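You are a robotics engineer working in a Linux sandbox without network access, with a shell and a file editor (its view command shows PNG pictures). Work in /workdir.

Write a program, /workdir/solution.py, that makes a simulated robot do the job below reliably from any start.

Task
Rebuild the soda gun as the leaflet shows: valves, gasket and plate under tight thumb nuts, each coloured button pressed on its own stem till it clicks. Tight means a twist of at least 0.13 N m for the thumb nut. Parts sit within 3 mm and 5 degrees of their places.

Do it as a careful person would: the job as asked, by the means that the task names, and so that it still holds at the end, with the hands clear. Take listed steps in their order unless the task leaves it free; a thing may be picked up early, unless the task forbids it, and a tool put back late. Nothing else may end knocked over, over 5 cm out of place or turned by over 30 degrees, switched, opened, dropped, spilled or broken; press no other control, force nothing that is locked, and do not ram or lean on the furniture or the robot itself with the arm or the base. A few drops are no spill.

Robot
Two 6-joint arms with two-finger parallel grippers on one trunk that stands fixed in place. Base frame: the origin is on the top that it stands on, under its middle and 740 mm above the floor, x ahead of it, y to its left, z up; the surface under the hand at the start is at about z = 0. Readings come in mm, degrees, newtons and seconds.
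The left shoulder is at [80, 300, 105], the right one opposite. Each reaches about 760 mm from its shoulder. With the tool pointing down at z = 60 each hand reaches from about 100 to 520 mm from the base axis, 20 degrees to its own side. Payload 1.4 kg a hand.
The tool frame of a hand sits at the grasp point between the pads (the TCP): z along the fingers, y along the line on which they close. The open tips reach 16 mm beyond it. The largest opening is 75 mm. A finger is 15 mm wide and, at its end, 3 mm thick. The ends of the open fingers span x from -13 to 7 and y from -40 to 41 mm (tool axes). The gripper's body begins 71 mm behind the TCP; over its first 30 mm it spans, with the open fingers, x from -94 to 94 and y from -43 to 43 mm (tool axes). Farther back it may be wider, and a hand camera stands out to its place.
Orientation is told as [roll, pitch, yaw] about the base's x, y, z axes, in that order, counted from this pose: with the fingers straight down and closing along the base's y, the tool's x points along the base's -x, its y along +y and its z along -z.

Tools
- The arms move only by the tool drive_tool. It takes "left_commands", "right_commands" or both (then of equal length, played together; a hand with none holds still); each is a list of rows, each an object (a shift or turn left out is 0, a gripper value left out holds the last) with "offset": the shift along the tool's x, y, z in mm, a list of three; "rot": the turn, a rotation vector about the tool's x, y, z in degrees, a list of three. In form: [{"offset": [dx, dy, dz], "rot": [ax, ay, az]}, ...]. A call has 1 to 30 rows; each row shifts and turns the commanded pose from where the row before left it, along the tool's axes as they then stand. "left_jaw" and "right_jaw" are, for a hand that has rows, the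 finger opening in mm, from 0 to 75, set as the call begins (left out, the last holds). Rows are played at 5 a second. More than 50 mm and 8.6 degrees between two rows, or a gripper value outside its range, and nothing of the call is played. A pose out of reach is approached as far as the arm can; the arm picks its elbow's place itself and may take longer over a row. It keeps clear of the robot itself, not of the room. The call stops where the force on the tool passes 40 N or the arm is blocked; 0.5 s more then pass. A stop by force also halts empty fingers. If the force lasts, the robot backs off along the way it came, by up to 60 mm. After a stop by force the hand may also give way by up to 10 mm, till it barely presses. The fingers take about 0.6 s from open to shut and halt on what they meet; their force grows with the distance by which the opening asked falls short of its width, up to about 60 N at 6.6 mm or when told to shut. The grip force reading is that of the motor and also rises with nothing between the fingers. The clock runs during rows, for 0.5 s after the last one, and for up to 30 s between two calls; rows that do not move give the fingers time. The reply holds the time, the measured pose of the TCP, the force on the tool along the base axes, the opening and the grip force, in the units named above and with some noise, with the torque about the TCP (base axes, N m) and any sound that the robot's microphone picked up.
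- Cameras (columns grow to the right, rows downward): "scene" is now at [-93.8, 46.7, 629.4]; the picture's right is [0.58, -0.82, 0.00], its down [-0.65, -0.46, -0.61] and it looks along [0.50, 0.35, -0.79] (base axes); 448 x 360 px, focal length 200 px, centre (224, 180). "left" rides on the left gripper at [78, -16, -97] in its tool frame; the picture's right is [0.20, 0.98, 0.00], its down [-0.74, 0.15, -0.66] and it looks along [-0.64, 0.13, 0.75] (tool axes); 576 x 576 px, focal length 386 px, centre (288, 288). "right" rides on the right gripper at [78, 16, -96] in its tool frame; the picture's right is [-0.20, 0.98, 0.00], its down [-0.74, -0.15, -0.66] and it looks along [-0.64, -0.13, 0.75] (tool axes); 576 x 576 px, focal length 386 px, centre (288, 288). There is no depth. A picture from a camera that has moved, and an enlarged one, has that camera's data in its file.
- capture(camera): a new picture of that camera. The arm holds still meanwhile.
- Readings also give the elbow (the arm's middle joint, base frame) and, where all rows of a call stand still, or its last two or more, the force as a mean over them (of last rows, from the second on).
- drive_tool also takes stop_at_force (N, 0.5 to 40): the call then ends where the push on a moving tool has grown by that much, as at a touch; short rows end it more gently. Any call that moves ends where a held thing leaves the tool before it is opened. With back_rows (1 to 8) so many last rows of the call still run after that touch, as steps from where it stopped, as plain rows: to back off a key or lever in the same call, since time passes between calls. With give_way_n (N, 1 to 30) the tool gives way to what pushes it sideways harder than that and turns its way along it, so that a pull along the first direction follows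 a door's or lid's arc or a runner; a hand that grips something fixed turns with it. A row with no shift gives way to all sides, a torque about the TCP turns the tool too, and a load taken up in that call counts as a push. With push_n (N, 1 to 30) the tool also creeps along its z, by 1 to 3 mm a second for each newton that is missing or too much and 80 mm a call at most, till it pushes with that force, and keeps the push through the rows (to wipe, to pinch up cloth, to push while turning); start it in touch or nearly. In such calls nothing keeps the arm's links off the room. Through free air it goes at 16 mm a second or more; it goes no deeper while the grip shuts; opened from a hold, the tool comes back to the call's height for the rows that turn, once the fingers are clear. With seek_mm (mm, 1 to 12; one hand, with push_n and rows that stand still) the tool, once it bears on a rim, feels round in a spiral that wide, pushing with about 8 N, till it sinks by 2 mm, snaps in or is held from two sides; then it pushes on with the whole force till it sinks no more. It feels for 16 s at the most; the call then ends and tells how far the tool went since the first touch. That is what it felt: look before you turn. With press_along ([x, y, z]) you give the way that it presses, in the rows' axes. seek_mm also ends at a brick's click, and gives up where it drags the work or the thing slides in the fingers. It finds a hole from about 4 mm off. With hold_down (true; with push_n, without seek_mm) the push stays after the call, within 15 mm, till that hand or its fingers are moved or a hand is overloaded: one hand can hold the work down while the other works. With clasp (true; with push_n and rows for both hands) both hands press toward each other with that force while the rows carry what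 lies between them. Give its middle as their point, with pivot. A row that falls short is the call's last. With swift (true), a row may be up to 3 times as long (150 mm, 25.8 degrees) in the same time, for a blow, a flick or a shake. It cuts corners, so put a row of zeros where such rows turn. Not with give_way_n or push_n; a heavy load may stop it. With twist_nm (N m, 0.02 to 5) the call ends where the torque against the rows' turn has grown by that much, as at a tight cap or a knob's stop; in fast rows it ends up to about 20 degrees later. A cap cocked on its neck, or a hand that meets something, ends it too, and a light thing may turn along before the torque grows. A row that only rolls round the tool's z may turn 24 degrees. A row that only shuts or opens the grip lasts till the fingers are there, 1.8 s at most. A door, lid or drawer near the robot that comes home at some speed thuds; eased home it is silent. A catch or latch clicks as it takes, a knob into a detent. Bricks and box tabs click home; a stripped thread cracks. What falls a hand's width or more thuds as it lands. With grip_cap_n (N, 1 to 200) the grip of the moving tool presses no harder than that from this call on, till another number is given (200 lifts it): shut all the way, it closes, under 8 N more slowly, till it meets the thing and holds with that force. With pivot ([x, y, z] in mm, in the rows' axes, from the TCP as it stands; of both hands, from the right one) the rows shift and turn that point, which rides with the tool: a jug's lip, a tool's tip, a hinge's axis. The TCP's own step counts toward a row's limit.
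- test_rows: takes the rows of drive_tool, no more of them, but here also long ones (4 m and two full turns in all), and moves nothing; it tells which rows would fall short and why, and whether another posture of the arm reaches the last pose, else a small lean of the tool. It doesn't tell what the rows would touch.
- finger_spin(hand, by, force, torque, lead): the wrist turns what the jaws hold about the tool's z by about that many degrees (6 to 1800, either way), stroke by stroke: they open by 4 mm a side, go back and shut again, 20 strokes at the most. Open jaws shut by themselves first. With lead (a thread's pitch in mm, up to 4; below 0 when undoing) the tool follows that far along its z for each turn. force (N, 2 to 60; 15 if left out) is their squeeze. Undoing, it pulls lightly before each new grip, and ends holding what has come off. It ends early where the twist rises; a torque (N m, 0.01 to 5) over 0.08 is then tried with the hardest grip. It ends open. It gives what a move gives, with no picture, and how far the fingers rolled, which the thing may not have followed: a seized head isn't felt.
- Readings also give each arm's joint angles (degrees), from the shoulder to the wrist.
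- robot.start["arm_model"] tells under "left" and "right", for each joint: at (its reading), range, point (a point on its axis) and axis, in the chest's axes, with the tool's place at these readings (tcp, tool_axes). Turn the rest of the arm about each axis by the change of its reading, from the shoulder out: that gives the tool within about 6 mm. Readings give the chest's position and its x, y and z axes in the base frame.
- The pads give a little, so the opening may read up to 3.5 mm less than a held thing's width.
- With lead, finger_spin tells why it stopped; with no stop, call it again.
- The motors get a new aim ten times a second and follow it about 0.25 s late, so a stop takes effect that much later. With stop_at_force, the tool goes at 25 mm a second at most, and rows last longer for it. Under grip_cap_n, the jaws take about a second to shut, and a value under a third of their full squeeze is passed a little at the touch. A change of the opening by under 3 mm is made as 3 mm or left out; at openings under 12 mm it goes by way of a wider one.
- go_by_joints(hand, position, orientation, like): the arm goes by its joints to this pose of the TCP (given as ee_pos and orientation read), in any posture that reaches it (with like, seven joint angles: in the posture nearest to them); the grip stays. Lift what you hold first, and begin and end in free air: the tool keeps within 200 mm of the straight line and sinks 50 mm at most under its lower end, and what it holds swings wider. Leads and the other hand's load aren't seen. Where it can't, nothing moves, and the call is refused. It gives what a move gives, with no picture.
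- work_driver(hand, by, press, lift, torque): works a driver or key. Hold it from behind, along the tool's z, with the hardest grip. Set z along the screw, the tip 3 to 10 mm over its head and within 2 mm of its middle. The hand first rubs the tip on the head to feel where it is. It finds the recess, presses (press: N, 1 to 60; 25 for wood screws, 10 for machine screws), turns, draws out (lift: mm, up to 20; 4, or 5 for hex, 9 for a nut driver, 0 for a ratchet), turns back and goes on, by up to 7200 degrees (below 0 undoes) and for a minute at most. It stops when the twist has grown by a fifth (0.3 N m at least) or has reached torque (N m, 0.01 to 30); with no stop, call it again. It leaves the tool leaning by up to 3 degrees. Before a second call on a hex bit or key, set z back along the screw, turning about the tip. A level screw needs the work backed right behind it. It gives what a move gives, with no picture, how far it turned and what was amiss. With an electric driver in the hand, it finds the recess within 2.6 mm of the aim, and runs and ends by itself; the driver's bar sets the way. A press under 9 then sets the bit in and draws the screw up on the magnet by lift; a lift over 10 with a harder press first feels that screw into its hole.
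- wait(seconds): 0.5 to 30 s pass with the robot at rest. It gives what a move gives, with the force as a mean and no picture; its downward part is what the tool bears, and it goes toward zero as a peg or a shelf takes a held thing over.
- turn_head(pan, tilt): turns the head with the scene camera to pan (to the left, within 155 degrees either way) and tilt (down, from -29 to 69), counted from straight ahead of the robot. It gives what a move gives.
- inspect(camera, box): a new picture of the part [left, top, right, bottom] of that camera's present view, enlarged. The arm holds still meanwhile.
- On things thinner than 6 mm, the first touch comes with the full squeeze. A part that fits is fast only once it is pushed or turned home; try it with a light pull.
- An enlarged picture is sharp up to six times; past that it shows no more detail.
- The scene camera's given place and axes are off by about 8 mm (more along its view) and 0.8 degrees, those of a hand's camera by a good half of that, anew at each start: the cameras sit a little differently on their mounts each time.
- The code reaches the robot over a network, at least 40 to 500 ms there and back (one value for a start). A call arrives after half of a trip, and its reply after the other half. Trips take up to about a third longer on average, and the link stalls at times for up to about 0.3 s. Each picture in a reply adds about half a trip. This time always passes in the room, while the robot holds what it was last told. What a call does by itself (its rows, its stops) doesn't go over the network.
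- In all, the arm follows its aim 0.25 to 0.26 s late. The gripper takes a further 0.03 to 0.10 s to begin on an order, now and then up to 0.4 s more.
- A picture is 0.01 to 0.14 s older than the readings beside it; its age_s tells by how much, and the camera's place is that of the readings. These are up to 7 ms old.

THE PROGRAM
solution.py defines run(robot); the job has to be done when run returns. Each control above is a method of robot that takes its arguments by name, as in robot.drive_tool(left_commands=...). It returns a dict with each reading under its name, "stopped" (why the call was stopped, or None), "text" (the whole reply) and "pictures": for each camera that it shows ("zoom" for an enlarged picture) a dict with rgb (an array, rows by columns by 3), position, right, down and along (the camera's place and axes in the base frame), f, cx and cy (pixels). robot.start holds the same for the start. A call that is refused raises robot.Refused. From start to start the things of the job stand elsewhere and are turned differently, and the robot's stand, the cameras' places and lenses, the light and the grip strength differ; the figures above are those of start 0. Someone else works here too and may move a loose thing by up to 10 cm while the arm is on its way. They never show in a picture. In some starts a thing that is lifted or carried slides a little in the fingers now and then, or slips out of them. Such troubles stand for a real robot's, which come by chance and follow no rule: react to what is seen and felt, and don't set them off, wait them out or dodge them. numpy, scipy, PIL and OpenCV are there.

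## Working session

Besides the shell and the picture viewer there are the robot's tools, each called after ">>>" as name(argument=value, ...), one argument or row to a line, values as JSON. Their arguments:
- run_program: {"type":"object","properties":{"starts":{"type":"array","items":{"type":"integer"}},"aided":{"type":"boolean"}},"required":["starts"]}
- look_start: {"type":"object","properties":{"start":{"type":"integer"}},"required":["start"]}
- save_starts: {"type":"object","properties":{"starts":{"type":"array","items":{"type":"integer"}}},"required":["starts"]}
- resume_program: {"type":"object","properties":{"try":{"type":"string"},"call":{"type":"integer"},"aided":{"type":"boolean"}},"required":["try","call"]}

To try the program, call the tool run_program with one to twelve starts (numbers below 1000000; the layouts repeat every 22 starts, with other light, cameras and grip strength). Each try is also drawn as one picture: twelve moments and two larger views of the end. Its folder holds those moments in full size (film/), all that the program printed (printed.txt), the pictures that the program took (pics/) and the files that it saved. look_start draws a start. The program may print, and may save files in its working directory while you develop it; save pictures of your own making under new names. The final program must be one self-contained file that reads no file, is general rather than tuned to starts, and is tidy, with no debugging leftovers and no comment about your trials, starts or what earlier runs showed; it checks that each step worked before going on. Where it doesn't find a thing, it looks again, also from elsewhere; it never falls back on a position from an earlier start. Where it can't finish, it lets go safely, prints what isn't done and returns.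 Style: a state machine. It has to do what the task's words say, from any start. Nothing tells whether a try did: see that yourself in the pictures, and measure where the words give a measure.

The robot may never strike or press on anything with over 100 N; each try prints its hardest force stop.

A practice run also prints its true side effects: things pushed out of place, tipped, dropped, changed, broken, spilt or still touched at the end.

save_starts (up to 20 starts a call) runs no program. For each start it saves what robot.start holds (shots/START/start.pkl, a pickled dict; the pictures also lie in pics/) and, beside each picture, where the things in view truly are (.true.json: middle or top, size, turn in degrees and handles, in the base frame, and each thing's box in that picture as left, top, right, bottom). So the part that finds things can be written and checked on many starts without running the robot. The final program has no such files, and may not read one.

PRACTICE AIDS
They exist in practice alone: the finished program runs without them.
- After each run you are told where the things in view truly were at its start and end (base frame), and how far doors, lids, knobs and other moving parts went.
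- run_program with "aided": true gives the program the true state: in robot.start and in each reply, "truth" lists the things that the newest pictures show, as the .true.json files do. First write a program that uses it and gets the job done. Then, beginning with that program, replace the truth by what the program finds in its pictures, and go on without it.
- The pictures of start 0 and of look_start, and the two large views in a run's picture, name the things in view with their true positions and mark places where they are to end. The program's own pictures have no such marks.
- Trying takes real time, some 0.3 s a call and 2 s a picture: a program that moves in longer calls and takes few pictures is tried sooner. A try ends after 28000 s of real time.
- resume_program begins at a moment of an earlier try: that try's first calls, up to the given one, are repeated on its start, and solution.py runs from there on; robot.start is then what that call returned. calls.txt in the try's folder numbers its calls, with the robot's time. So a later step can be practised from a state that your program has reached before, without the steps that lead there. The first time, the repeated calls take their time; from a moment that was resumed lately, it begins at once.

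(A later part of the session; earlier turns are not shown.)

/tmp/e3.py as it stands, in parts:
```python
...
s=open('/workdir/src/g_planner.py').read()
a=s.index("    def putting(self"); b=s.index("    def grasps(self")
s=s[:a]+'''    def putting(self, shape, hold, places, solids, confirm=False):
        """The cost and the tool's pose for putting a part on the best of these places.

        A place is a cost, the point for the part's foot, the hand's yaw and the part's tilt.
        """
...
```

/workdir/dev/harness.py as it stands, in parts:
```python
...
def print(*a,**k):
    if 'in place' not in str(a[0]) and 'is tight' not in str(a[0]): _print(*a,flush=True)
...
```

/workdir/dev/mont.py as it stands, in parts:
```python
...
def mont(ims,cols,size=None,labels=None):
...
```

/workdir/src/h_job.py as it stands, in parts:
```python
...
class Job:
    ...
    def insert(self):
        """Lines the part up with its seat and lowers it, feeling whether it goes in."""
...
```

```bash
cd /workdir; ls runs/035_start43 runs/035_start43/film; ls runs/035_start43/pics | tail -5; cat dev/mont.py; python3 -c "
from PIL import Image
import glob
for f in sorted(glob.glob('runs/035_start43/film/*')): print(f, Image.open(f).size)
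print(Image.open('runs/035_start43/film.png').size)"
```

```text
runs/035_start43:
calls.txt
film
film.png
pics
printed.txt
solution.py

runs/035_start43/film:
00_0s.png
01_36s.png
02_93s.png
03_153s.png
04_216s.png
05_340s.png
06_471s.png
07_732s.png
08_858s.png
09_1012s.png
10_1244s.png
11_1413s.png
919_zoom.png
920_zoom.json
920_zoom.png
935_zoom.json
935_zoom.png
import sys,cv2,numpy as np
def mont(ims,cols,size=None,labels=None):
    out=[]
    for i,a in enumerate(ims):
        if size: a=cv2.resize(a,(size,int(size*a.shape[0]/a.shape[1])),interpolation=cv2.INTER_AREA if size<a.shape[1] else cv2.INTER_CUBIC)
        a=a.copy()
        if labels: cv2.putText(a,str(labels[i]),(4,18),0,0.55,(0,255,255),1)
        out.append(a)
    H=max(a.shape[0] for a in out);W=max(a.shape[1] for a in out)
    out=[np.pad(a,((0,H-a.shape[0]),(0,W-a.shape[1]),(0,0))) for a in out]
    while len(out)%cols: out.append(np.zeros_like(out[0]))
    return np.vstack([np.hstack(out[i:i+cols]) for i in range(0,len(out),cols)])
if __name__=='__main__':
    o,cols,size=sys.argv[1],int(sys.argv[2]),int(sys.argv[3]); fs=sys.argv[4:]
    cv2.imwrite(o,mont([cv2.imread(f) for f in fs],cols,size,[f.split('/')[-1][:-4] for f in fs]))
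runs/035_start43/film/00_0s.png (640, 400)
runs/035_start43/film/01_36s.png (640, 400)
runs/035_start43/film/02_93s.png (640, 400)
runs/035_start43/film/03_153s.png (640, 400)
runs/035_start43/film/04_216s.png (640, 400)
runs/035_start43/film/05_340s.png (640, 400)
runs/035_start43/film/06_471s.png (640, 400)
runs/035_start43/film/07_732s.png (640, 400)
runs/035_start43/film/08_858s.png (640, 400)
runs/035_start43/film/09_1012s.png (640, 400)
runs/035_start43/film/10_1244s.png (640, 400)
runs/035_start43/film/11_1413s.png (640, 400)
(1280, 1000)
```

View /workdir/runs/035_start43/film.png

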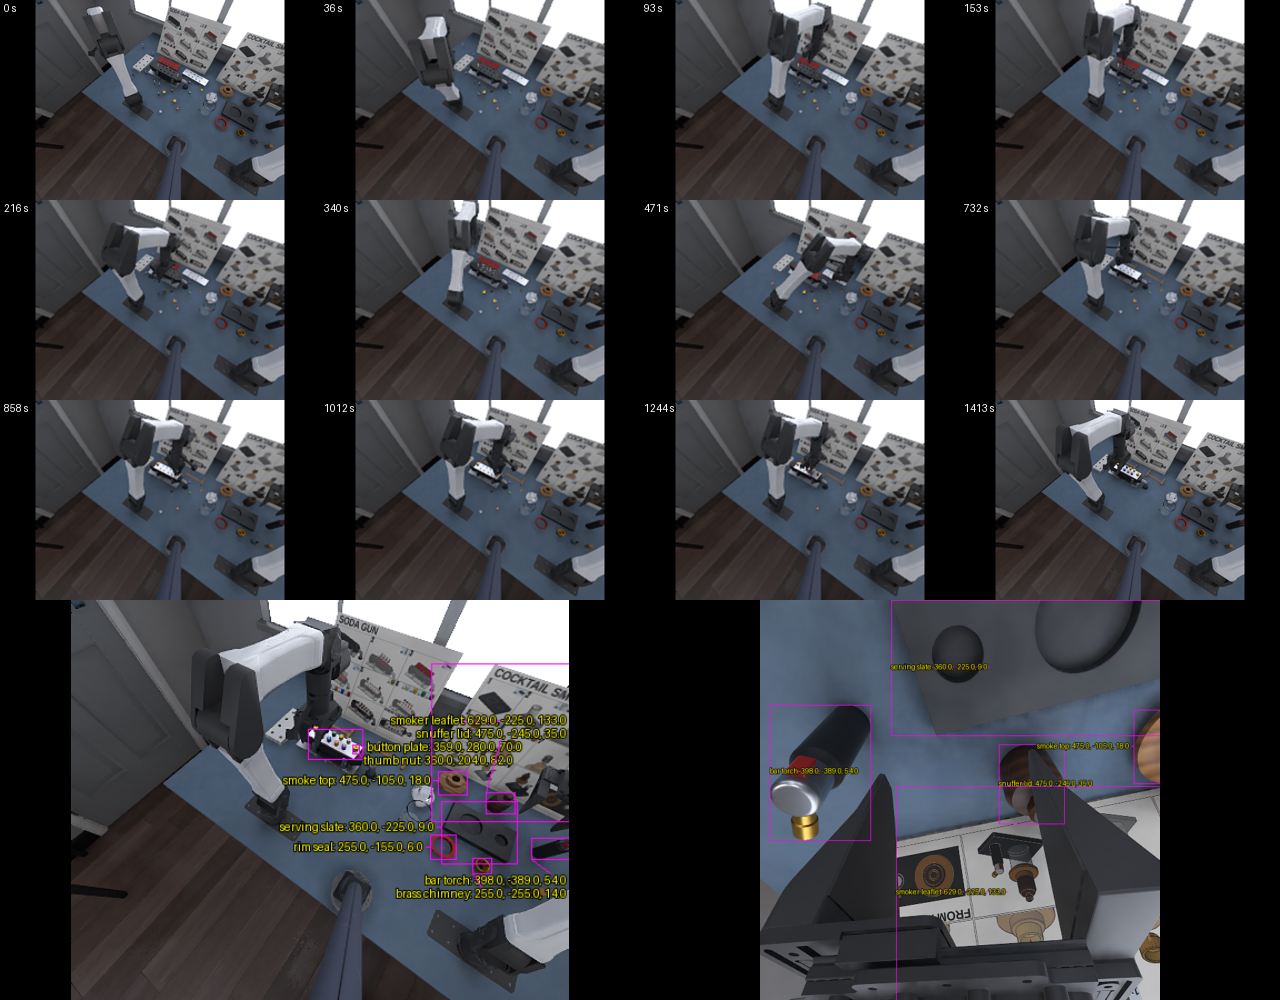

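```bash
cd /workdir; wc -l runs/035_start43/calls.txt; head -c 600 runs/035_start43/calls.txt; echo; grep -n -i "refus\|stopped\|force" runs/035_start43/calls.txt | cut -c1-220 | tail -30
```

```text
876 runs/035_start43/calls.txt
1 3.6 s drive_tool
2 3.8 s capture
3 5.5 s drive_tool
4 5.6 s capture
5 5.9 s inspect
6 8.0 s drive_tool
7 8.1 s capture
8 8.3 s inspect
9 10.6 s drive_tool
10 10.8 s capture
11 11.0 s inspect
12 11.2 s inspect
13 12.9 s drive_tool
14 13.0 s capture
15 13.2 s inspect
16 15.3 s drive_tool
17 15.4 s capture
18 15.7 s inspect
19 19.6 s drive_tool
20 19.7 s capture
21 19.9 s inspect
22 22.0 s drive_tool
23 22.1 s capture
24 26.1 s drive_tool
25 26.2 s capture
26 30.2 s drive_tool
27 30.3 s capture
28 32.4 s drive_tool
29 32.5 s capture
30 36.5 s drive_tool
31 36.6 s capture
32 38.9 s drive_tool
33
```

```bash
cd /workdir; cat src/b_arm.py
```

```text
# --------------------------------------------------------------------------------------- arm

class Arm:
    """The left arm's kinematics, and the errors that lie between its readings and the truth."""

    JOINTS = [0, 1, 3, 4, 5, 6]
    PLAY_WIDTH = 0.12
    STRAIGHTEST = 28
    AHEAD = np.array([0, 26, 76, 79, 90, 0])
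    # Each group of errors: what to expect, and how far off that may be.
    ERRORS = {
        "mount shift": ([0, 0, 0], [4, 4, 5]),
        "mount turn": ([0, 0, 0], [0.5, 0.5, 0.5]),
        "offset": ([0, 0, 0, 0, 0, 0], [0.01, 0.6, 0.6, 3, 2, 2]),
        "sag": ([0, 0.11, 0.24, 0.17, 0.47, 0], [0.01, 0.08, 0.1, 0.1, 0.2, 0.01]),
        "play": ([0.12, 0, 0, 0, 0.05, 0.03], [0.05, 0.02, 0.02, 0.02, 0.04, 0.04]),
        "base tilt": ([0, 0], [0.5, 0.8]),
        "base height": ([0], [10]),
    }

    def __init__(self, start):
        model = start["arm_model"]["left"]
        chest = frame(np.array(start["chest axes"]).T, start["chest position"])
        self.home = np.array(model["at"])[self.JOINTS]
        self.limits = np.array(model["range"], float)[self.JOINTS]
        self.points = carried(chest, model["point"])[self.JOINTS]
        self.axes = unit(np.array(model["axis"])[self.JOINTS] @ chest[:3, :3].T)
        self.tool = chest @ frame(turn(turn_of(np.array(model["tool_axes"]).T)), model["tcp"])
        self.foot = self.points[0] * [1, 1, 0]
        self.given_mount = inverse(read_pose(start)) @ camera_pose(start["pictures"]["left"])
        self.expected, self.spread = (
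            np.concatenate([group[k] for group in self.ERRORS.values()]) for k in (0, 1))
        self.set_errors(self.expected)

    def set_errors(self, values):
        self.values = np.array(values, float)
        ends = np.cumsum([len(group[0]) for group in self.ERRORS.values()])
        self.error = error = dict(zip(self.ERRORS, np.split(self.values, ends[:-1])))
        self.mount = shifted(turned(self.given_mount, error["mount turn"], self.given_mount[:3, 3]),
                             error["mount shift"])
        self.base = shifted(turned(frame(), [*error["base tilt"], 0], self.foot),
                            UP * error["base height"])
        # The pictures leave open where the whole scene lies: the reading straight ahead settles it.
        self.base[:2, 3] += (self.pose(self.AHEAD) - self.true_pose(self.AHEAD, 0))[:2, 3]

    def chain(self, joints):
        """The tool's pose, and a point and the axis of each joint."""
        pose, points, axes = frame(), [], []
        for point, axis, angle in zip(self.points, self.axes, joints - self.home):
            points.append(carried(pose, point))
            axes.append(pose[:3, :3] @ axis)
            rotation = turn(axis * angle)
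            pose = pose @ frame(rotation, point - rotation @ point)
        return pose @ self.tool, np.array(points), np.array(axes)

    def pose(self, joints):
        return self.chain(joints)[0]

    def azimuth(self, point):
        return bearing(point - self.foot)

    def solve(self, pose):
        """The joint angles that give the pose, or None if it is too far away."""
        azimuth = self.azimuth(carried(pose, [-44, 0, -131]))
        spin = wrapped(bearing(pose[:3, 1]) - 90 - azimuth)
        joints = np.array([-azimuth, 26, 90, 60, 90, spin])
        for _ in range(25):
            now, points, axes = self.chain(joints)
            miss = np.r_[pose[:3, 3] - now[:3, 3], turn_of(pose[:3, :3] @ now[:3, :3].T)]
            if np.abs(miss).max() < 2e-3:
                return joints
            slope = np.vstack([np.radians(np.cross(axes, now[:3, 3] - points).T), axes.T])
            step = np.linalg.solve(slope.T @ slope + 1e-3 * np.eye(6), slope.T @ miss)
            joints = joints + step * min(1, 25 / np.abs(step).max())
        return None

    def bend(self, joints, slack):
        """By how much the links stand off the motors' readings."""
        tool, points, axes = self.chain(joints)
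        hand = carried(tool, [0, 0, -110])
        weights = [hand, 0.45 * points[2] + 0.25 * points[3] + 0.3 * hand,
                   (points[3] + hand) / 2, hand, hand, points[5]]
        levers = np.sum(np.cross(weights - points, -UP) * axes, axis=1) / 100
        return self.error["offset"] + self.error["sag"] * levers - self.error["play"] * slack

    def true_pose(self, joints, slack):
        return self.base @ self.pose(joints + self.bend(joints, slack))

    def links(self, joints):
        """The angles that the links truly stand at, erring by 3 mm towards the arm's foot."""
        pose = self.true_pose(joints, 0)
        links = self.solve(shifted(pose, -3 * heading(self.azimuth(pose[:3, 3]))))
        return joints if links is None else links

    def joints_for(self, pose, slack=0.0, margin=2.0):
        """The readings at which the tool truly has that pose, or None if it is out of reach."""
        links = self.solve(inverse(self.base) @ pose)
        if links is None:
            return None
        joints = links - self.bend(links - self.error["offset"], slack)
        inside = (joints > self.limits[:, 0] + margin) & (joints < self.limits[:, 1] - margin)
        return joints if inside.all() and joints[2] > self.STRAIGHTEST + 3 * margin else None

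    def leeway(self, joints):
        """About how far the hand is from where the robot would stop it short of its own arm."""
        pose, points, _ = self.chain(joints)
        skin, gaps = carried(pose, hand_points(20)[0][::12]), []
        for start, end, radius in ((points[1], points[2], 40), (self.foot, self.foot + 100 * UP, 62)):
            shares = np.clip((skin - start) @ (end - start) / length(end - start) ** 2, 0, 1)
            gaps.append(length(skin - start - np.outer(shares, end - start)).min() - radius)
        return min(gaps)

    def within_reach(self, pose):
        """The pose, with the fingers swung outward as far as the reach demands."""
        across = np.cross(heading(self.azimuth(pose[:3, 3])), UP)
        for lean in range(0, 60, 3):
            leaning = turned(pose, across * lean, pose[:3, 3])
            if self.joints_for(leaning) is not None:
                return leaning
        raise Trouble("a place is out of reach")


def read_pose(reply):
    rotation = Rotation.from_euler("xyz", reply["left_orientation"], degrees=True).as_matrix()
    return frame(rotation @ FINGERS_DOWN, reply["left_ee_pos"])


def camera_pose(picture):
    axes = np.array([picture["right"], picture["down"], picture["along"]]).T
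    return frame(turn(turn_of(axes)), picture["position"])


def row_between(start, goal):
    step = inverse(start) @ goal
    return {"offset": step[:3, 3].tolist(), "rot": turn_of(step[:3, :3]).tolist()}


class Hand:
    """Moves the left hand to true poses and takes its camera's pictures."""

    ROW_SHIFT, ROW_TURN, ROWS = 45.0, 8.0, 30

    def __init__(self, robot):
        self.robot = robot
        self.arm = Arm(robot.start)
        self.reply = robot.start
        self.joints = self.arm.solve(read_pose(robot.start))
        self.command = self.joints
        self.slack = np.zeros(6)
        self.droop = 0.0
        self.held_width = None
        self.clicked = False

    @property
    def pose(self):
        return self.arm.true_pose(self.joints, self.slack)

    @property
    def aim(self):
        return self.arm.true_pose(self.command, self.slack)

    @property
    def opening(self):
        return self.reply["left_opening"]

    @property
    def overdrive(self):
        """How far the aim lies below what the hand bears on. Each mm presses by about 0.6 N."""
        return (self.pose - self.aim)[2, 3] + self.droop

    def update(self, reading):
        joints = self.arm.solve(reading)
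        self.slack = np.clip(self.slack + (joints - self.joints) / Arm.PLAY_WIDTH, -1, 1)
        self.joints = joints

    def note(self, reply, command=None):
        """Takes in a reply. Without a command, the robot is taken to aim where it stands."""
        self.reply = reply
        self.update(read_pose(reply))
        self.command = self.joints if command is None else command
        self.clicked |= any(sound in str(reply.get("heard")) for sound in ("snap", "click"))
        if self.held_width and (self.opening < self.held_width / 2 or "left the tool" in reply["text"]):
            self.held_width = None
            raise Slip("a part has slipped out of the hand")

    def rows(self, path):
        """The rows that lead through these joint angles, each with the angles that it ends at."""
        rows, start = [], self.command
        for goal in path:
            for count in itertools.count(1):
                stages = np.linspace(start, goal, count + 1)
                poses = [self.arm.pose(joints) for joints in stages]
                leg = [row_between(a, b) for a, b in zip(poses, poses[1:])]
                if all(length(row["offset"]) < self.ROW_SHIFT and length(row["rot"]) < self.ROW_TURN
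                       for row in leg):
                    break
            rows += zip(leg, stages[1:])
            start = goal
        return rows

    def play(self, path, **options):
        """Drives through these joint angles. Tells whether it got to the end."""
        rows = self.rows(path)
        for first in range(0, len(rows), self.ROWS):
            batch = rows[first:first + self.ROWS]
            reply = self.robot.drive_tool(left_commands=[row for row, _ in batch], **options)
            cut = bool(reply["stopped"]) or "out of reach" in reply["text"]
            self.note(reply, None if cut else batch[-1][1])
            if cut:
                return False
        return True

    def joints_for(self, pose):
        joints = self.arm.joints_for(pose, self.slack, margin=0.3)
        if joints is None:
            raise Trouble("a place is out of reach")
        return joints

    def straight(self, start, goal, step):
        """The joint angles along a straight line."""
        shift = goal[:3, 3] - start[:3, 3]
        swing = turn_of(goal[:3, :3] @ start[:3, :3].T)
        count = int(max(1, np.ceil(length(shift) / step), np.ceil(length(swing) / 7)))
        return [self.joints_for(shifted(turned(start, swing * part, start[:3, 3]), shift * part))
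                for part in np.arange(1, count + 1) / count]

    def allows(self, path):
        """Whether the robot would drive through these joint angles without meeting itself."""
        picks = np.unique(np.linspace(0, len(path) - 1, self.ROWS).round().astype(int))
        poses = [self.arm.pose(joints) for joints in [self.command] + [path[k] for k in picks]]
        rows = [row_between(a, b) for a, b in zip(poses, poses[1:])]
        return "fall short" not in self.robot.test_rows(left_commands=rows)["text"]

    def fly(self, path, **options):
        """Drives through free air, where the arm comes to rest near the place that it aims at."""
        if not self.play(path + path[-1:], **options):
            raise Trouble("the arm was held up on its way")
        if length((self.arm.pose(self.command) - self.arm.pose(self.joints))[:3, 3]) > 8:
            self.command = self.joints

    def settle(self, goal, within=0.3):
        """Makes up for the softness and friction of the joints, in free air."""
        made_up = np.zeros(3)
        for attempt in range(8):
            miss = (goal - self.pose)[:3, 3]
            if length(miss * [1, 1, 0.5]) < within * (1 + attempt / 4):
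                break
            made_up += miss
            command = self.command + self.joints_for(goal) - self.joints
            if length(made_up) > 15 or not self.play([command] * 2):
                raise Trouble("something is in the hand's way")
        self.droop = (self.aim - self.pose)[2, 3]

    def nudge(self, shift, step=4.0, rest=2, **options):
        """Shifts the aim, also beyond what the hand can follow."""
        path = self.straight(self.aim, shifted(self.aim, shift), step)
        return self.play(path + path[-1:] * rest, **options)

    def ease(self):
        """Takes the aim back to the hand's height, so that it no longer presses."""
        self.nudge(UP * max(self.overdrive, 0), step=8)

    def move(self, goal, step=20.0, rest=1, **options):
        """Shifts the aim by the way from the hand to the goal. Tells whether nothing stopped it."""
        path = [joints + self.command - self.joints for joints in self.straight(self.pose, goal, step)]
        return self.play(path + path[-1:] * rest, **options)

    def reach(self, goal, within=0.6):
        """Goes straight and slowly to a pose in free air, and comes to rest there."""
        if not self.move(goal, step=max(length((goal - self.pose)[:3, 3]) / 4, 4)):
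            raise Trouble("the arm was held up on its way")
        self.settle(goal, within)

    def grip(self, width, force):
        self.play([self.command] * (6 + int(width / 15)), left_jaw=0, grip_cap_n=force)
        if not -3.6 < self.opening - width < 3.5:
            raise Trouble("the jaws have not caught the part")
        self.held_width, self.clicked = width, False

    def release(self, opening):
        self.held_width = None
        self.play([self.command] * 3, left_jaw=opening)

    def look(self, point=None, width=None):
        """A picture; given a point, an enlarged one of that many mm around it."""
        if point is None:
            picture = self.robot.capture(camera="left")["pictures"]["left"]
        else:
            whole = self.robot.start["pictures"]["left"]
            size = whole["rgb"].shape[1::-1]
            seen = carried(inverse(self.pose @ self.arm.mount), point)
            half = np.clip(whole["f"] * width / 2 / max(seen[2], 1), min(size) / 12, min(size) / 2)
            middle = seen[:2] / max(seen[2], 1) * whole["f"] + [whole["cx"], whole["cy"]]
            middle = np.clip(middle, half, np.subtract(size, half))
            corner = np.floor(middle - half).astype(int).tolist()
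            box = corner + [value + int(2 * half) for value in corner]
            picture = self.robot.inspect(camera="left", box=box)["pictures"]["zoom"]
        self.update(camera_pose(picture) @ inverse(self.arm.given_mount))
        return View(picture, self.arm, self.joints, self.slack, self.opening)
```

```bash
cd /workdir; cat src/g_planner.py
```

```text
# ----------------------------------------------------------------------------------- planner

LOOK_BACK = 45.0
HOVER = 14.0


def cheapest(options, *tests):
    """The least cost and its option. Each test adds to the cost, and is made only if it matters."""
    heap = [(cost, k, 0, option) for k, (cost, option) in enumerate(options)]
    heapq.heapify(heap)
    while heap:
        cost, k, stage, option = heapq.heappop(heap)
        if stage == len(tests):
            return cost, option
        cost += tests[stage](option)
        if cost < np.inf:
            heapq.heappush(heap, (cost, k, stage + 1, option))
    return np.inf, None


def squeezed(shape, hold):
    """The pose in the tool's frame that the shut jaws bring a part to."""
    point, axis = carried(hold, UP * shape.grip.height), hold[:3, 2]
    swing = np.degrees(np.cross(axis, unit(axis * [1, 0, 1])))
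    return shifted(turned(hold, swing, point), point * [0, -1, 0])


def lean_of(hold):
    """By how much a held part leans when the fingers point straight down."""
    return -bearing([-hold[2, 2], hold[0, 2]])


def holding(hold, foot, yaw, tilt=0.0):
    """The tool's pose at which the held part has its foot there, with that tilt."""
    pose = tool_pose(foot, yaw, wrapped(tilt - lean_of(hold)))
    return shifted(pose, -pose[:3, :3] @ hold[:3, 3])


@dataclass(eq=False)
class Grasp:
    """A way to take a part. The hand comes and goes upright, or slanted along its fingers.

    The yaw counts from the way that the part points, and the hand goes aside along the part,
    unless that is round and stands.
    """
    part: Part
    yaw: float
    pitch: float
    roll: float
    aside: float
    slanted: bool
    opening: float

    @cached_property
    def pose(self):
        part = self.part
        if part.shape not in ROUND:
            pose = part.pose @ tool_pose([0, self.aside, -3.5], self.yaw, self.pitch) @ frame(None, -16 * UP)
            floor = 0.0
        else:
            yaw, along = part.lying * bearing(part.pose[:3, 2]), part.lying * self.aside
            point = carried(part.pose, UP * (part.shape.grip.height - along))
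            pose = (tool_pose(point, yaw + self.yaw, self.pitch) @ frame(turn([self.roll, 0, 0]))
                    @ frame(None, [along - self.aside, 0, -8]))
            floor = part.solid.low[2] + 1.8
        tips = carried(pose, np.concatenate(hand_pieces(self.opening)[4:]))[:, 2].min()
        return shifted(pose, UP * max(floor - tips, 0))

    @cached_property
    def hold(self):
        return squeezed(self.part.shape, inverse(self.pose) @ self.part.pose)

    def back(self, distance):
        return shifted(self.pose, distance * (-self.pose[:3, 2] if self.slanted else UP))


class Planner:
    """Chooses how to take a part and how to put it down."""

    def __init__(self, bench):
        self.bench, self.hand, self.arm = bench, bench.hand, bench.arm
        self.chance = np.random.default_rng(0)
        self.refusals = 0

    def awkwardness(self, pose):
        """The cost of an arm's posture."""
        joints = self.arm.joints_for(pose)
        if joints is None:
            return np.inf
        leeway = self.arm.leeway(joints)
        if leeway < 35:
            leeway = min(leeway, self.arm.leeway(self.arm.links(joints)))
        return max(10 - leeway, 0) / 4 + max(45 - joints[2], 0) / 8 if leeway > -10 else np.inf

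    def tightness(self, poses, opening, solids):
        """The cost of passing near things on the way out from the first pose."""
        least = 3.0
        for pose in poses:
            least = min(least, self.bench.room(pose, opening, solids)
                        - min(length((pose - poses[0])[:3, 3]) / 15, 4))
            if least < 0:
                return np.inf
        return 2 * (3 - least)

    def blindness(self, pose, part):
        """The cost of not seeing all of a part from a pose."""
        eye = (pose @ self.arm.mount)[:3, 3]
        share = in_sight(self.bench.solids(without=part), eye, part.axis + UP).mean()
        return 4 * (1 - share) if share > 0.4 else np.inf

    def rising(self, part, solids):
        """The cost of taking a lying part at such a slant that the hand can stand it up."""
        grasps = [Grasp(part, yaw, pitch, 0, 0, False, part.shape.grip.width + 12)
                  for yaw, pitch in ((0, 36), (180, -40))]
        return min(12, *(self.awkwardness(grasp.pose) + self.awkwardness(grasp.back(LOOK_BACK))
                         + self.tightness([grasp.back(1), grasp.back(15)], grasp.opening, solids)
                         for grasp in grasps))

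    def refusal(self, above, pose):
        """No cost if the robot lets the hand go to the first pose and on to the second one.

        Near its own arm the robot is also asked about the way that the hand will truly take.
        """
        try:
            path = self.bench.route(self.hand.pose, above) + self.hand.straight(above, pose, 15)
        except Trouble:
            return np.inf
        paths = [path]
        if self.arm.leeway(path[-1]) < 45:
            paths.append(path[:-7] + [self.arm.links(joints) for joints in path[-7:]])
        self.refusals = 0 if all(map(self.hand.allows, paths)) else self.refusals + 1
        if self.refusals and self.refusals % 20 == 0:
            raise Trouble("the robot refuses all ways from here")
        return np.inf if self.refusals else 0

    def putting(self, shape, hold, places, solids, confirm=False):
        """The cost and the tool's pose for putting a part on the best of these places.

        A place is a cost, the point for the part's foot, the hand's yaw and the part's tilt.
        """
        def above(pose, height=34):
            return shifted(pose, UP * height)

        options = []
        for cost, foot, yaw, tilt in places:
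            pitch = abs(wrapped(tilt - lean_of(hold)))
            if pitch < 75:
                cost += abs(wrapped(yaw - self.arm.azimuth(foot))) / 60
                options.append((cost + max(pitch - 24, 0) / 7 + max(pitch - 58, 0) / 4,
                                holding(hold, foot, yaw, tilt)))
        tests = [self.awkwardness, lambda pose: self.awkwardness(above(pose)),
                 lambda pose: self.tightness([above(pose, 4 + shape.grip.overhang), above(pose)],
                                             shape.grip.width + 8, solids)]
        if confirm:
            tests.append(lambda pose: self.refusal(above(pose), pose))
        return cheapest(options, *tests)

    def places_on(self, shape, pose, cost=0):
        """The places, one for each yaw of the hand, at which a part stands in that pose."""
        yaws = (self.arm.azimuth(pose[:3, 3]) + np.arange(-135, 136, 15) if shape in ROUND
                else bearing(pose[:3, 0]) + np.array([-90, 90]))
        return [(cost, pose[:3, 3], yaw, 0) for yaw in yaws]

    def spare_places(self, part, solids):
        """Places for a part that has to be taken anew on its way: a sheet's rest, or free table."""
        shape = part.shape
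        if shape not in ROUND:
            panel = self.bench.covers[shape]
            rest = part.pose if panel.pose is None else shifted(panel.footing, 12 * UP)
            return self.places_on(shape, rest, 8)
        points = np.array([self.arm.foot + radius * heading(azimuth)
                           for radius in range(170, 321, 30) for azimuth in range(-70, 71, 7)])
        rooms = [clearance(solids, point + np.outer([8, 30], UP), enough=60) for point in points]
        points = points[np.argsort(8 * self.chance.random(len(points)) - rooms)]
        places = [place for point in points[:4] for place in self.places_on(shape, frame(None, point), 8)]
        if part.tilt > 45:
            beds = [shape.resting(point, 0, 90, self.arm.azimuth(point) + spin)
                    for point in points[:8] for spin in (-115, -90, -65, 65, 90, 115)]
            costs = [self.rising(Part(shape, bed), solids) for bed in beds]
            places += [(costs[k] + cost, beds[k][:3, 3], bearing(beds[k][:3, 2] * side), side * tilt)
                       for k in np.argsort(costs)[:10]
                       for side in (-1, 1) for cost, tilt in ((17, 90), (19, 105))]
        return places

    def grasps(self, part, whim):
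        """All ways to take a part, each with its cost. A whim makes for other choices."""
        azimuth = self.arm.azimuth(part.middle)
        if part.shape not in ROUND:
            facing = bearing(part.pose[:3, 0])
            ways = [(-90, 90), range(-24, 25, 8), [0], (0, -14, 14, -28, 28)]
        elif part.lying:
            facing = bearing(part.pose[:3, 2])
            asides = part.shape.grip.height * np.array([0, 0.1, 0.22, 0.42, 0.62])
            ways = [(0, 180), range(-44, 45, 4), (0, -12, 12), asides]
        else:
            facing = 0
            ways = [azimuth + np.arange(-135, 136, 15), range(-40, 41, 8), (0, -10, 10, -20, 20), (0, 3)]
        whims = {yaw: whim * self.chance.random() for yaw in ways[0]}
        for yaw, pitch, roll, aside, slanted, play in itertools.product(*ways, (False, True), (12, 7)):
            if pitch or roll or not slanted:
                cost = (abs(wrapped(facing + yaw - azimuth)) / 60 + abs(pitch) / 10 + abs(roll) / 4
                        + abs(aside) / 2 + slanted / 2 + (12 - play) / 4 + whims[yaw])
                yield cost, Grasp(part, yaw, pitch, roll, aside, slanted, part.shape.grip.width + play)

    def taking(self, part, seat, whim=0.0):
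        """The best grasp for bringing a part to its seat, or else nearer to that; or None."""
        others = self.bench.solids(without=part)
        places, known = self.places_on(part.shape, seat.pose) + self.spare_places(part, others), {}

        def way_out(grasp):
            poses = [grasp.back(distance) for distance in (part.shape.grip.overhang, 15, 30, LOOK_BACK)]
            poses += [shifted(poses[-1], UP * rise) for rise in (25, 50) if poses[-1][2, 3] + rise < 130]
            load = carried(grasp.hold, part.shape.corners())
            if grasp.slanted and any(clearance(others, carried(grasp.back(distance), load)) < 0.5
                                     for distance in (4, 15, 30)):
                return np.inf
            return self.tightness(poses, grasp.opening, others + [part.solid] * (part.shape in ROUND))

        def onward(grasp):
            key = round(lean_of(grasp.hold)), *grasp.hold[:3, 3].round()
            if key not in known:
                known[key] = self.putting(part.shape, grasp.hold, places, others)[0]
            return known[key]

        return cheapest(self.grasps(part, whim), lambda grasp: self.awkwardness(grasp.pose),
                        lambda grasp: self.awkwardness(grasp.back(LOOK_BACK)),
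                        lambda grasp: min(self.blindness(grasp.back(LOOK_BACK), part), 7), way_out, onward,
                        lambda grasp: self.refusal(grasp.back(LOOK_BACK), grasp.pose))[1]

    def vantage(self, part, grasp):
        """A pose from which a part is well seen: if it can be, just short of the grasp."""
        bearable = 1.5 if part.lying else np.inf
        if grasp is not None and self.blindness(grasp.back(LOOK_BACK), part) < bearable:
            return grasp.back(LOOK_BACK)
        options = [(abs(spin) / 100 + abs(pitch) / 20 + distance / 40,
                    self.bench.facing(part.middle, spin, pitch, distance))
                   for spin, pitch, distance in itertools.product(
                       range(-120, 121, 15), range(-30, 31, 15), (66, 90, 115))]
        pose = cheapest(options, lambda pose: 3 * self.blindness(pose, part), self.awkwardness,
                        lambda pose: 3 * self.tightness([shifted(pose, -8 * UP)], 30, self.bench.solids()),
                        lambda pose: self.refusal(pose, pose))[1]
        if pose is None:
            raise Trouble(f"there is no way to see the {part.kind}")
        return pose
```

```bash
cd /workdir; sed -n 1,330p src/h_job.py
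```

```text
# --------------------------------------------------------------------------------------- job

class Job:
    """The state machine. Each state is a method that does one step and returns the next state."""

    SETBACKS = 14
    # Where to aim, ahead and to the left of the measured place, at first and after each miss.
    OFFSETS = [(-0.2, 0), (-1, 0), (0.5, 0), (-2, 0), (1.5, 0), (0, 1.5), (0, -1.5), (3, 0)]
    STROKES = 30
    TIGHT_NM = 0.3

    def __init__(self, robot):
        self.hand = Hand(robot)
        self.bench = Bench(self.hand)
        self.planner, self.scout = Planner(self.bench), Scout(self.bench)
        self.seat = self.part = self.grasp = self.hold = self.goal = self.way_out = None
        self.last_place, self.tour, self.regauged = None, None, False
        self.setbacks = self.misses = 0

    def run(self):
        """Goes from state to state. Whatever goes wrong in one of them counts as a setback."""
        state = self.survey
        while state is not None:
            try:
                state = state()
            except Exception as trouble:
                state = self.setback(trouble)

    @property
    def held(self):
        """The part where the hand now holds it."""
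        return replace(self.part, pose=self.hand.pose @ self.hold)

    @property
    def load(self):
        """The corners of the held part in the tool's frame, or None."""
        return None if self.hold is None else carried(self.hold, self.part.shape.corners())

    # States that find the work.

    def survey(self):
        """Calibrates the arm, and finds the gun and the parts."""
        views = self.bench.calibrate()
        self.bench.furnish(views)
        self.scout.take_stock(views)
        self.scout.sight_gun()
        return self.choose

    def choose(self):
        """Takes up the leaflet's first step that is not done, and picks a part for it."""
        seat = next((seat for seat in self.bench.seats if not seat.done), None)
        if seat is None:
            return self.finish
        if seat is not self.seat:
            self.seat, self.setbacks, self.tour = seat, 0, None
            self.last_place = seat.pose[:3, 3] if self.last_place is None else self.last_place
        parts = self.bench.parts_for(seat)
        if not parts:
            return self.search
        self.part = parts[0]
        return self.check if seat.bears(self.part) else self.approach

    def search(self):
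        """Looks from one more place for a part that is not where it was, or has not been seen yet."""
        if self.tour is None:
            self.tour = self.scout.tour(self.last_place)
        if not self.tour:
            print(f"No {self.seat.kind} is to be found.")
            return self.finish
        self.scout.scan(self.seat, *self.tour.pop(0))
        return self.choose

    # States that fetch a part.

    def approach(self):
        """Chooses a grasp and goes to where the part is well seen. After three failures, seeks another."""
        self.part.attempts += 1
        if self.part.attempts > 3:
            self.lose(self.part)
            return self.choose
        self.grasp = self.planner.taking(self.part, self.seat, whim=1.5 * self.setbacks)
        self.bench.travel(self.planner.vantage(self.part, self.grasp),
                          left_jaw=self.grasp.opening if self.grasp else 30)
        return self.aim

    def aim(self):
        """Looks whether the part is still there, and whether the grasp still suits it."""
        planned = self.grasp
        self.scout.glance(self.part)
        seen = self.scout.confirm(self.part)
        if seen is None:
            self.lose(self.part)
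            raise Trouble(f"the {self.seat.kind} is not where it was")
        if planned is None:
            raise Trouble(f"there is no way to take the {self.seat.kind}")
        self.part, self.grasp = seen, replace(planned, part=seen)
        change = inverse(planned.pose) @ self.grasp.pose
        room = self.bench.room(self.grasp.back(seen.shape.grip.overhang), planned.opening,
                               self.bench.solids(without=seen))
        if (seen.kind != self.seat.kind or room < -0.7 or length(change[:3, 3]) > 10
                or length(turn_of(change[:3, :3])) > 10 or abs(seen.tilt - planned.part.tilt) > 10):
            raise Trouble(f"the {self.seat.kind} calls for another grasp")
        return self.take

    def take(self):
        """Goes down, grips the part and lifts it."""
        hand, grasp, grip = self.hand, self.grasp, self.part.shape.grip
        above = grasp.back(LOOK_BACK)
        if length((hand.pose - above)[:3, 3]) > 20 or hand.pose[:3, 0] @ above[:3, 0] < 0.97:
            self.bench.travel(above)
        self.way_out = above
        hand.reach(grasp.back(10), within=1.0)
        hand.reach(grasp.pose, within=0.7)
        hand.grip(grip.width, grip.force)
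        self.hold = squeezed(self.part.shape, inverse(hand.pose) @ self.part.pose)
        self.misses, self.regauged, self.tour = 0, False, None
        self.bench.forget(self.part)
        hand.move(self.way_out, step=8)
        self.way_out = None
        return self.carry

    def carry(self):
        """Brings the part over its seat, if it can go on as it is held."""
        shape, solids = self.part.shape, self.bench.solids()
        places = self.planner.places_on(shape, self.seat.pose)
        self.goal = self.planner.putting(shape, self.hold, places, solids, confirm=True)[1]
        if self.goal is None or self.misses >= len(self.OFFSETS):
            return self.put_aside
        self.hover(self.seat.depth + HOVER)
        return self.gauge

    def gauge(self):
        """Measures how the part sits in the fingers."""
        before, hold = self.hold, self.scout.gauge(self.part, self.hold, trust=0.01)
        if not self.regauged and (hold is None or self.misses >= 2):
            return self.regauge
        if hold is not None:
            self.hold = hold
        if abs(wrapped(lean_of(self.hold) - lean_of(before))) > 6 or length((self.hold - before)[:3, 3]) > 5:
            raise Trouble(f"the {self.seat.kind} has slid in the fingers")
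        return self.insert

    def regauge(self):
        """Measures that once more over the bare table, where the part shows best."""
        self.regauged = True
        self.hover_aside()
        hold = self.scout.gauge(self.part, self.hold, trust=0.002)
        if hold is None:
            return self.put_aside
        self.hold = hold
        return self.carry

    def put_aside(self):
        """Sets the part down, so that it can be taken anew."""
        self.hover_aside()
        self.hand.reach(shifted(self.goal, 8 * UP))
        self.hand.nudge(-12 * UP, step=2)
        self.last_place = self.held.middle
        self.let_go()
        self.setbacks += 1
        return self.search if self.setbacks < self.SETBACKS else self.finish

    # States that fit a part.

    def insert(self):
        """Lines the part up with its seat and lowers it, feeling whether it goes in."""
        hand, seat = self.hand, self.seat
        rim = self.scout.rim(seat, self.held)
        goal = seat.shape.nearest(self.held.pose, rim) @ inverse(self.hold)
        goal = shifted(goal, turn(UP * (bearing(goal[:3, 1]) - 90)) @ [*self.OFFSETS[self.misses], 0])
        self.way_out, hand.clicked = shifted(goal, HOVER * UP), False
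        hand.reach(shifted(goal, 3 * UP), within=0.3)
        for way, sunk in ((17, 3.5), (seat.depth - 3, seat.depth - seat.shape.grip.overhang - 4.5)):
            hand.nudge(-UP * way, step=2)
            if (goal - hand.pose)[2, 3] < sunk and not (seat.shape is BUTTON and hand.clicked):
                self.misses += 1
                raise Trouble(f"the {seat.kind} has not gone in")
        if seat.shape is BUTTON:
            return self.press
        self.let_go()
        self.bench.admit(replace(self.part, pose=seat.pose))
        return self.check

    def press(self):
        """Presses the held button on its stem till it clicks."""
        hand = self.hand
        while not hand.clicked and hand.overdrive < 50 and hand.nudge(-5 * UP, step=2):
            pass
        clicked = hand.clicked
        self.let_go()
        self.bench.admit(replace(self.part, pose=self.seat.pose))
        if not clicked:
            raise Trouble(f"the {self.seat.kind} has not clicked")
        self.seat.fast = True
        return self.check

    def check(self):
        """Looks whether the part sits on its seat, if need be from other sides."""
        bench, seat = self.bench, self.seat
        place = seat.pose[:3, 3]
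        self.part = bench.parts_for(seat)[0]
        for spin in (None, 0, -70, 70):
            if spin is not None:
                yaw = bench.arm.azimuth(place) + spin
                bench.travel(tool_pose(place * [1, 1, 0] + 125 * UP, yaw), left_jaw=60)
            seen = self.scout.seated(seat)
            if seen is not None:
                break
        else:
            self.lose(self.part)
            raise Trouble(f"the {seat.kind} is not on its seat")
        bench.admit(replace(self.part, pose=seen.pose))
        if seat.shape in (NUT, BUTTON) and not seat.fast:
            return self.regrip
        seat.done = True
        print(f"The {seat.kind} is in place.")
        return self.choose

    def regrip(self):
        """Takes a nut or a button that sits loose on its seat from straight above."""
        hand, seat, grip = self.hand, self.seat, self.seat.shape.grip
        place = seat.pose[:3, 3]
        pose = tool_pose(place + UP * (grip.height + (2.5 if seat.shape is NUT else 8)),
                         self.bench.arm.azimuth(place) + (85 if seat.shape is NUT else 0))
        self.goal, self.way_out = pose, shifted(pose, 30 * UP)
        self.bench.travel(self.way_out, left_jaw=grip.width + 10)
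        hand.reach(pose)
        if seat.shape is NUT:
            return self.tighten
        hand.grip(grip.width, grip.force)
        return self.press

    def tighten(self):
        """Screws the nut down stroke by stroke, till it bears the twist asked for."""
        hand, start = self.hand, self.goal

        def stroke(angle):
            return shifted(turned(start, -UP * angle, start[:3, 3]), -4 * UP)

        for _ in range(self.STROKES):
            hand.grip(NUT.grip.width, 200)
            if not hand.move(stroke(170), twist_nm=0.25):
                for _ in range(7):
                    aim = hand.aim
                    hand.play([hand.joints_for(turned(aim, -4 * UP, aim[:3, 3]))] * 4)
                    twist = abs(hand.reply["left_wrist_torque"][2])
                    if twist >= self.TIGHT_NM:
                        print(f"The thumb nut is tight with {twist:.2f} N m.")
                        self.seat.fast = True
                        hand.play([hand.joints] * 2)
                        self.let_go()
                        return self.check
            hand.release(NUT.grip.width + 10)
            hand.move(start)
            hand.settle(start, within=1.0)
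        raise Trouble("the thumb nut does not get tight")

    # States that deal with trouble, and the end.

    def setback(self, trouble):
        """Counts what went wrong, and gives up when one step has failed too often."""
        print(f"Setback: {trouble}.")
        self.setbacks += 1
        if isinstance(trouble, Slip):
            self.hold, self.last_place = None, self.hand.pose[:3, 3]
        return self.recover if self.setbacks < self.SETBACKS else self.finish

    def recover(self):
        """Backs the hand away from what it worked on, and goes on from how things now stand."""
        hand, way_out, self.way_out = self.hand, self.way_out, None
        if way_out is not None:
            hand.ease()
            if self.hold is None:
                hand.release(self.seat.shape.grip.width + 8)
            hand.move(way_out, step=8)
        elif self.setbacks > 2:
            self.bench.travel(self.bench.lookout(*HOME), self.load)
        if not self.bench.seats:
            return self.survey
        return self.choose if self.hold is None else self.carry

    def finish(self):
        """Puts down what the hand may hold, takes the hand clear and tells what is left to do."""
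        steps = [self.recover] if self.hold is None else [self.recover, self.put_aside]
        for step in steps + [lambda: self.bench.travel(self.bench.lookout(*HOME), left_jaw=40)]:
            with suppress(Exception):
                step()
        seats = self.bench.seats
        left = [seat.kind for seat in seats if not seat.done] if seats else ["everything"]
        print("Not done: " + ", ".join(left) + "." if left else "The soda gun is rebuilt.")

    # Moves that several states share.

    def hover(self, height):
        """Carries the part to that height over the goal."""
        self.bench.travel(shifted(self.goal, UP * height), self.load)

    def hover_aside(self):
        """Carries the part over a spare place, or else over the one that it was taken from."""
        solids = self.bench.solids()
        places = self.planner.spare_places(self.part, solids)
        goal = self.planner.putting(self.part.shape, self.hold, places, solids, confirm=True)[1]
        self.goal = self.grasp.pose if goal is None else goal
        self.hover(30)

    def let_go(self):
        self.hand.ease()
        self.hand.release(self.part.shape.grip.width + 8)
        self.hold = self.way_out = None
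        self.hand.nudge(30 * UP, step=10, rest=1)

    def lose(self, part):
        self.last_place, self.tour = part.middle, None
        self.bench.forget(part)


def run(robot):
    Job(robot).run()
```

```bash
cd /workdir; sed -n '331,$p' src/h_job.py; cat dev/build.sh; ls src dev
```

```text
#!/bin/bash
cd /workdir; for f in src/[a-y]_*.py; do sed -e :a -e '/^\n*$/{$d;N;ba' -e '}' $f; echo; echo; done > solution.py
cat dev/harness.py "$@" >> solution.py; python3 -m py_compile solution.py && rm -rf __pycache__
dev:
ba1.py
ba2.py
build.sh
cal1.py
cal2.py
data.py
e1.py
e2.py
e3.py
e4.py
ed.py
final.sh
fing.py
harness.py
head.py
head2.py
kin.py
l.py
lib.py
lint.py
mont.py
old
p1.py
p2.py
p3.py
sheet.py
stock.py
t.py
t1.py
t10.py
t11.py
t12.py
t13.py
t14.py
t15.py
t16.py
t17.py
t18.py
t19.py
t2.py
t20.py
t21.py
t22.py
t23.py
t24.py
t25.py
t26.py
t27.py
t28.py
t29.py
t3.py
t30.py
t33.py
t34.py
t35.py
t36.py
t37.py
t38.py
t39.py
t4.py
t40.py
t5.py
t6.py
t7.py
t8.py
t9.py
tr.py
tt.py
v.py
x1.py
x10.py
x2.py
x3.py
x4.py
x5.py
x6.py
x7.py
x8.py
x9.py

src:
a_geometry.py
b_arm.py
c_view.py
d_parts.py
e_bench.py
f_finder.py
g_planner.py
h_job.py
```

```bash
cd /workdir; cat > dev/endv.py <<'E'
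import sys,glob,json,cv2,numpy as np
sys.path.insert(0,'/workdir/dev')
from mont import mont
run=sys.argv[1]
ims=[];lab=[]
for d in sorted(glob.glob(f'/workdir/runs/{run}_start*'),key=lambda s:int(s.split('start')[1])):
    fs=sorted(glob.glob(d+'/pics/*_left.png'),key=lambda s:int(s.split('/')[-1].split('_')[0]))
    zs=sorted(glob.glob(d+'/pics/*_zoom.png'),key=lambda s:int(s.split('/')[-1].split('_')[0]))
    print(d,fs[-1].split('/')[-1],zs[-1].split('/')[-1])
    ims.append(cv2.imread(zs[-1]));lab.append(d.split('start')[1])
cv2.imwrite('/workdir/out/a.png',mont(ims,4,380,lab))
E
python3 dev/endv.py 035; ls runs/035_start43/pics | wc -l; cat dev/harness.py
```

```text
/workdir/runs/035_start20 796_left.png 825_zoom.png
/workdir/runs/035_start21 876_left.png 899_zoom.png
/workdir/runs/035_start42 826_left.png 856_zoom.png
/workdir/runs/035_start43 910_left.png 935_zoom.png
/workdir/runs/035_start56 873_left.png 899_zoom.png
/workdir/runs/035_start57 802_left.png 824_zoom.png
/workdir/runs/035_start58 798_left.png 820_zoom.png
/workdir/runs/035_start59 803_left.png 825_zoom.png
/workdir/runs/035_start60 796_left.png 818_zoom.png
/workdir/runs/035_start62 819_left.png 844_zoom.png
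/workdir/runs/035_start98 863_left.png 884_zoom.png
/workdir/runs/035_start171 843_left.png 863_zoom.png
306
# ---- dev harness
import pickle, time, os, json
np.set_printoptions(precision=1,suppress=True,linewidth=220)
T0=time.time();LIMIT=6000;TRACE=[None];LOG=[];VIEWS=[];NCALL=[0];TRUTH=[[]];NOTES=[]
class Spy:
    def __init__(s,robot): s.r=robot; s.start=robot.start; s.Refused=robot.Refused
    def __getattr__(s,name):
        f=getattr(s.r,name)
        def call(**k):
            if NCALL[0]>2400 or time.time()-T0>LIMIT: raise SystemError('watchdog')
            try: r=f(**k)
            finally: NCALL[0]+=1
            if 'truth' in r: TRUTH[0]=r['truth']
            LOG.append((NCALL[0],name,{a:(len(b) if a.endswith('commands') else b) for a,b in k.items()},{a:b for a,b in r.items() if a not in('pictures','truth')}))
            if name!='test_rows' and extra(r): NOTES.append('!%d %s'%(NCALL[0],' | '.join(extra(r))[:110]))
            return r
        return call
_look=Hand.look
def _spylook(self,*a,**k):
    v=_look(self,*a,**k); v.call=NCALL[0]; v.truth=TRUTH[0]; v.items=[]
    VIEWS.append({k:x for k,x in v.__dict__.items() if k not in('rgb',)}); return v
Hand.look=_spylook
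_fit=Edges.fit
def _spyfit(self,shape,pose,*a,**k):
    p,s=_fit(self,shape,pose,*a,**k); self.view.items.append((getattr(shape,'name','bores'),p,s)); return p,s
Edges.fit=_spyfit
def extra(r): return [l for l in r['text'].split('\n') if l.startswith(('stopped','heard')) or 'out of reach' in l or 'left the tool' in l]
def wrap(cls,name,tell):
    f=getattr(cls,name)
    def g(self,*a,**k):
        r=f(self,*a,**k)
        try: NOTES.append(tell(self,r,*a))
        except Exception as e: NOTES.append('tell %s %r'%(name,e))
        return r
    setattr(cls,name,g)
def last(): 
    it=VIEWS[-1]['items']; return '%.2f'%max(i[2] for i in it) if it else '-'
def margin(p):
    if p.colour is None: return ''
    g=sorted(colour_gap(p.colour,n) for n in COLOURS); return ' col %.0f/%.0f'%(g[0],g[1]-g[0])
wrap(Scout,'confirm',lambda s,r,p,*a:'confirm@%d %s %s'%(NCALL[0],last(),'NONE at %s'%p.middle if r is None else '%s %s t%.0f%s'%(r.middle.round(),(r.middle-p.middle),r.tilt,margin(r))))
wrap(Scout,'identify',lambda s,r,g,w:'ident@%d %s %.2f->%s %s'%(NCALL[0],g.middle.round(),g.score,last(),'-' if len(s.settled)<2 or s.settled[-2] is not g else '%s t%.0f %.2f'%(s.settled[-1].kind,s.settled[-1].tilt,s.settled[-1].score)))
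wrap(Scout,'gauge',lambda s,r,p,h,*t:'gauge@%d %s %s'%(NCALL[0],last(),'NONE' if r is None else '%s lean %.1f->%.1f'%((r-h)[:3,3],lean_of(h),lean_of(r))))
wrap(Scout,'rim',lambda s,r,seat,h:'rim@%d %s %s'%(NCALL[0],last(),(r-seat.rim)[:3,3]))
wrap(Scout,'seated',lambda s,r,seat:'seated@%d %s %s'%(NCALL[0],last(),'NONE' if r is None else '%s t%.1f'%((r.pose-seat.pose)[:3,3],r.tilt)))
wrap(Planner,'taking',lambda s,g,p,seat:'grasp NONE' if g is None else 'grasp y%.0f p%d r%d a%d%s o%d'%(wrapped(bearing(g.pose[:3,1])-90-s.arm.azimuth(p.middle)),g.pitch,g.roll,g.aside,' sl'*g.slanted,g.opening))
_ease=Hand.ease
def _spyease(self):
    if JOB and JOB[0].hold is not None: NOTES.append('down %s od %.0f F%s'%((JOB[0].held.pose-JOB[0].seat.pose)[:3,3],self.overdrive,self.reply['left_ft_force']))
    _ease(self)
Hand.ease=_spyease
_settle=Hand.settle
def _spysettle(self,goal,*a,**k):
    m=(goal-self.pose)[:3,3]; n=NCALL[0]; _settle(self,goal,*a,**k)
    if length(m)>8 or NCALL[0]-n>6: NOTES.append('settle@%d %s in %d'%(n,m,NCALL[0]-n))
Hand.settle=_spysettle
JOB=[]
_print=print
def print(*a,**k):
    if 'in place' not in str(a[0]) and 'is tight' not in str(a[0]): _print(*a,flush=True)
class _P(pickle.Pickler):
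    def persistent_id(s,o):
        if isinstance(o,Spy): return 'robot'
        if isinstance(o,(Shape,Pattern)) and any(o is x for x in globals().values()): return 'g:'+[k for k,x in globals().items() if x is o][0]
        if isinstance(o,type) and globals().get(o.__name__) is o and o.__module__==Hand.__module__: return 'g:'+o.__name__
class _U(pickle.Unpickler):
    def persistent_load(s,k): return s.robot if k=='robot' else globals()[k[2:]]
def save(job,state):
    job.hand.reply={k:v for k,v in job.hand.reply.items() if k!='pictures'}
    with open('ck%d.pkl'%NCALL[0],'wb') as f: _P(f).dump((job,state))
def light(start):
    s=dict(start); s['pictures']={'left':start['pictures']['left']}; return s
def resume(robot,path,call):
    u=_U(open('/workdir/runs/%s/ck%d.pkl'%(path,call),'rb'));u.robot=Spy(robot);u.robot.start=pickle.load(open('/workdir/runs/'+path+'/data.pkl','rb'))['start'];NCALL[0]=call
    return u.load()
def drive(job,state):
    JOB[:]=[job];line=[];t0=time.time()
    def flush():
        if line: open('trace.txt','a').write('  '+' '.join(line)+'\n'); line.clear()
    try:
        while state is not None:
            name=state.__name__
            quiet=name in('choose','search') and getattr(job,'tour',None) and not job.bench.parts_for(job.seat)
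            if name in('choose','carry','recover'): save(job,name)
            if name in('choose','recover') and not quiet: flush()
            if not quiet: line.append('%s:%d'%(name.upper(),NCALL[0]))
            try: state=state()
            except (Trouble,job.hand.robot.Refused) as e:
                line+=['[%s]'%n for n in NOTES]+['** %s'%e];NOTES.clear();flush();state=job.setback(e)
            line+=['[%s]'%n for n in NOTES];NOTES.clear()
            if name=='survey': line.append('\n  '+'; '.join('%s %s %.2f%s'%(p.kind,p.middle.round(),p.score,margin(p)) for p in job.bench.parts)+' shifts %s'%[(m@job.bench.gun.pose-job.bench.gun.pose)[:3,3] for m in job.scout.sheet_shifts.values()]+' gun %s'%job.bench.gun.pose[:2,3] if job.bench.seats else '')
    finally:
        line+=['[%s]'%n for n in NOTES];flush();print('calls',NCALL[0],'real %.0f cpu %.0f'%(time.time()-t0,time.process_time()))
        pickle.dump(dict(start=light(job.hand.robot.start),values=job.hand.arm.values,log=LOG,views=VIEWS),open('data.pkl','wb'))
def run(robot):
    if 'arm_model' in robot.start: job=Job(Spy(robot)); return drive(job,job.survey)
    path,call=open('/workdir/dev/resume.txt').read().split()[:2]
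    job,state=resume(robot,path,int(call)); drive(job,getattr(job,state))
```

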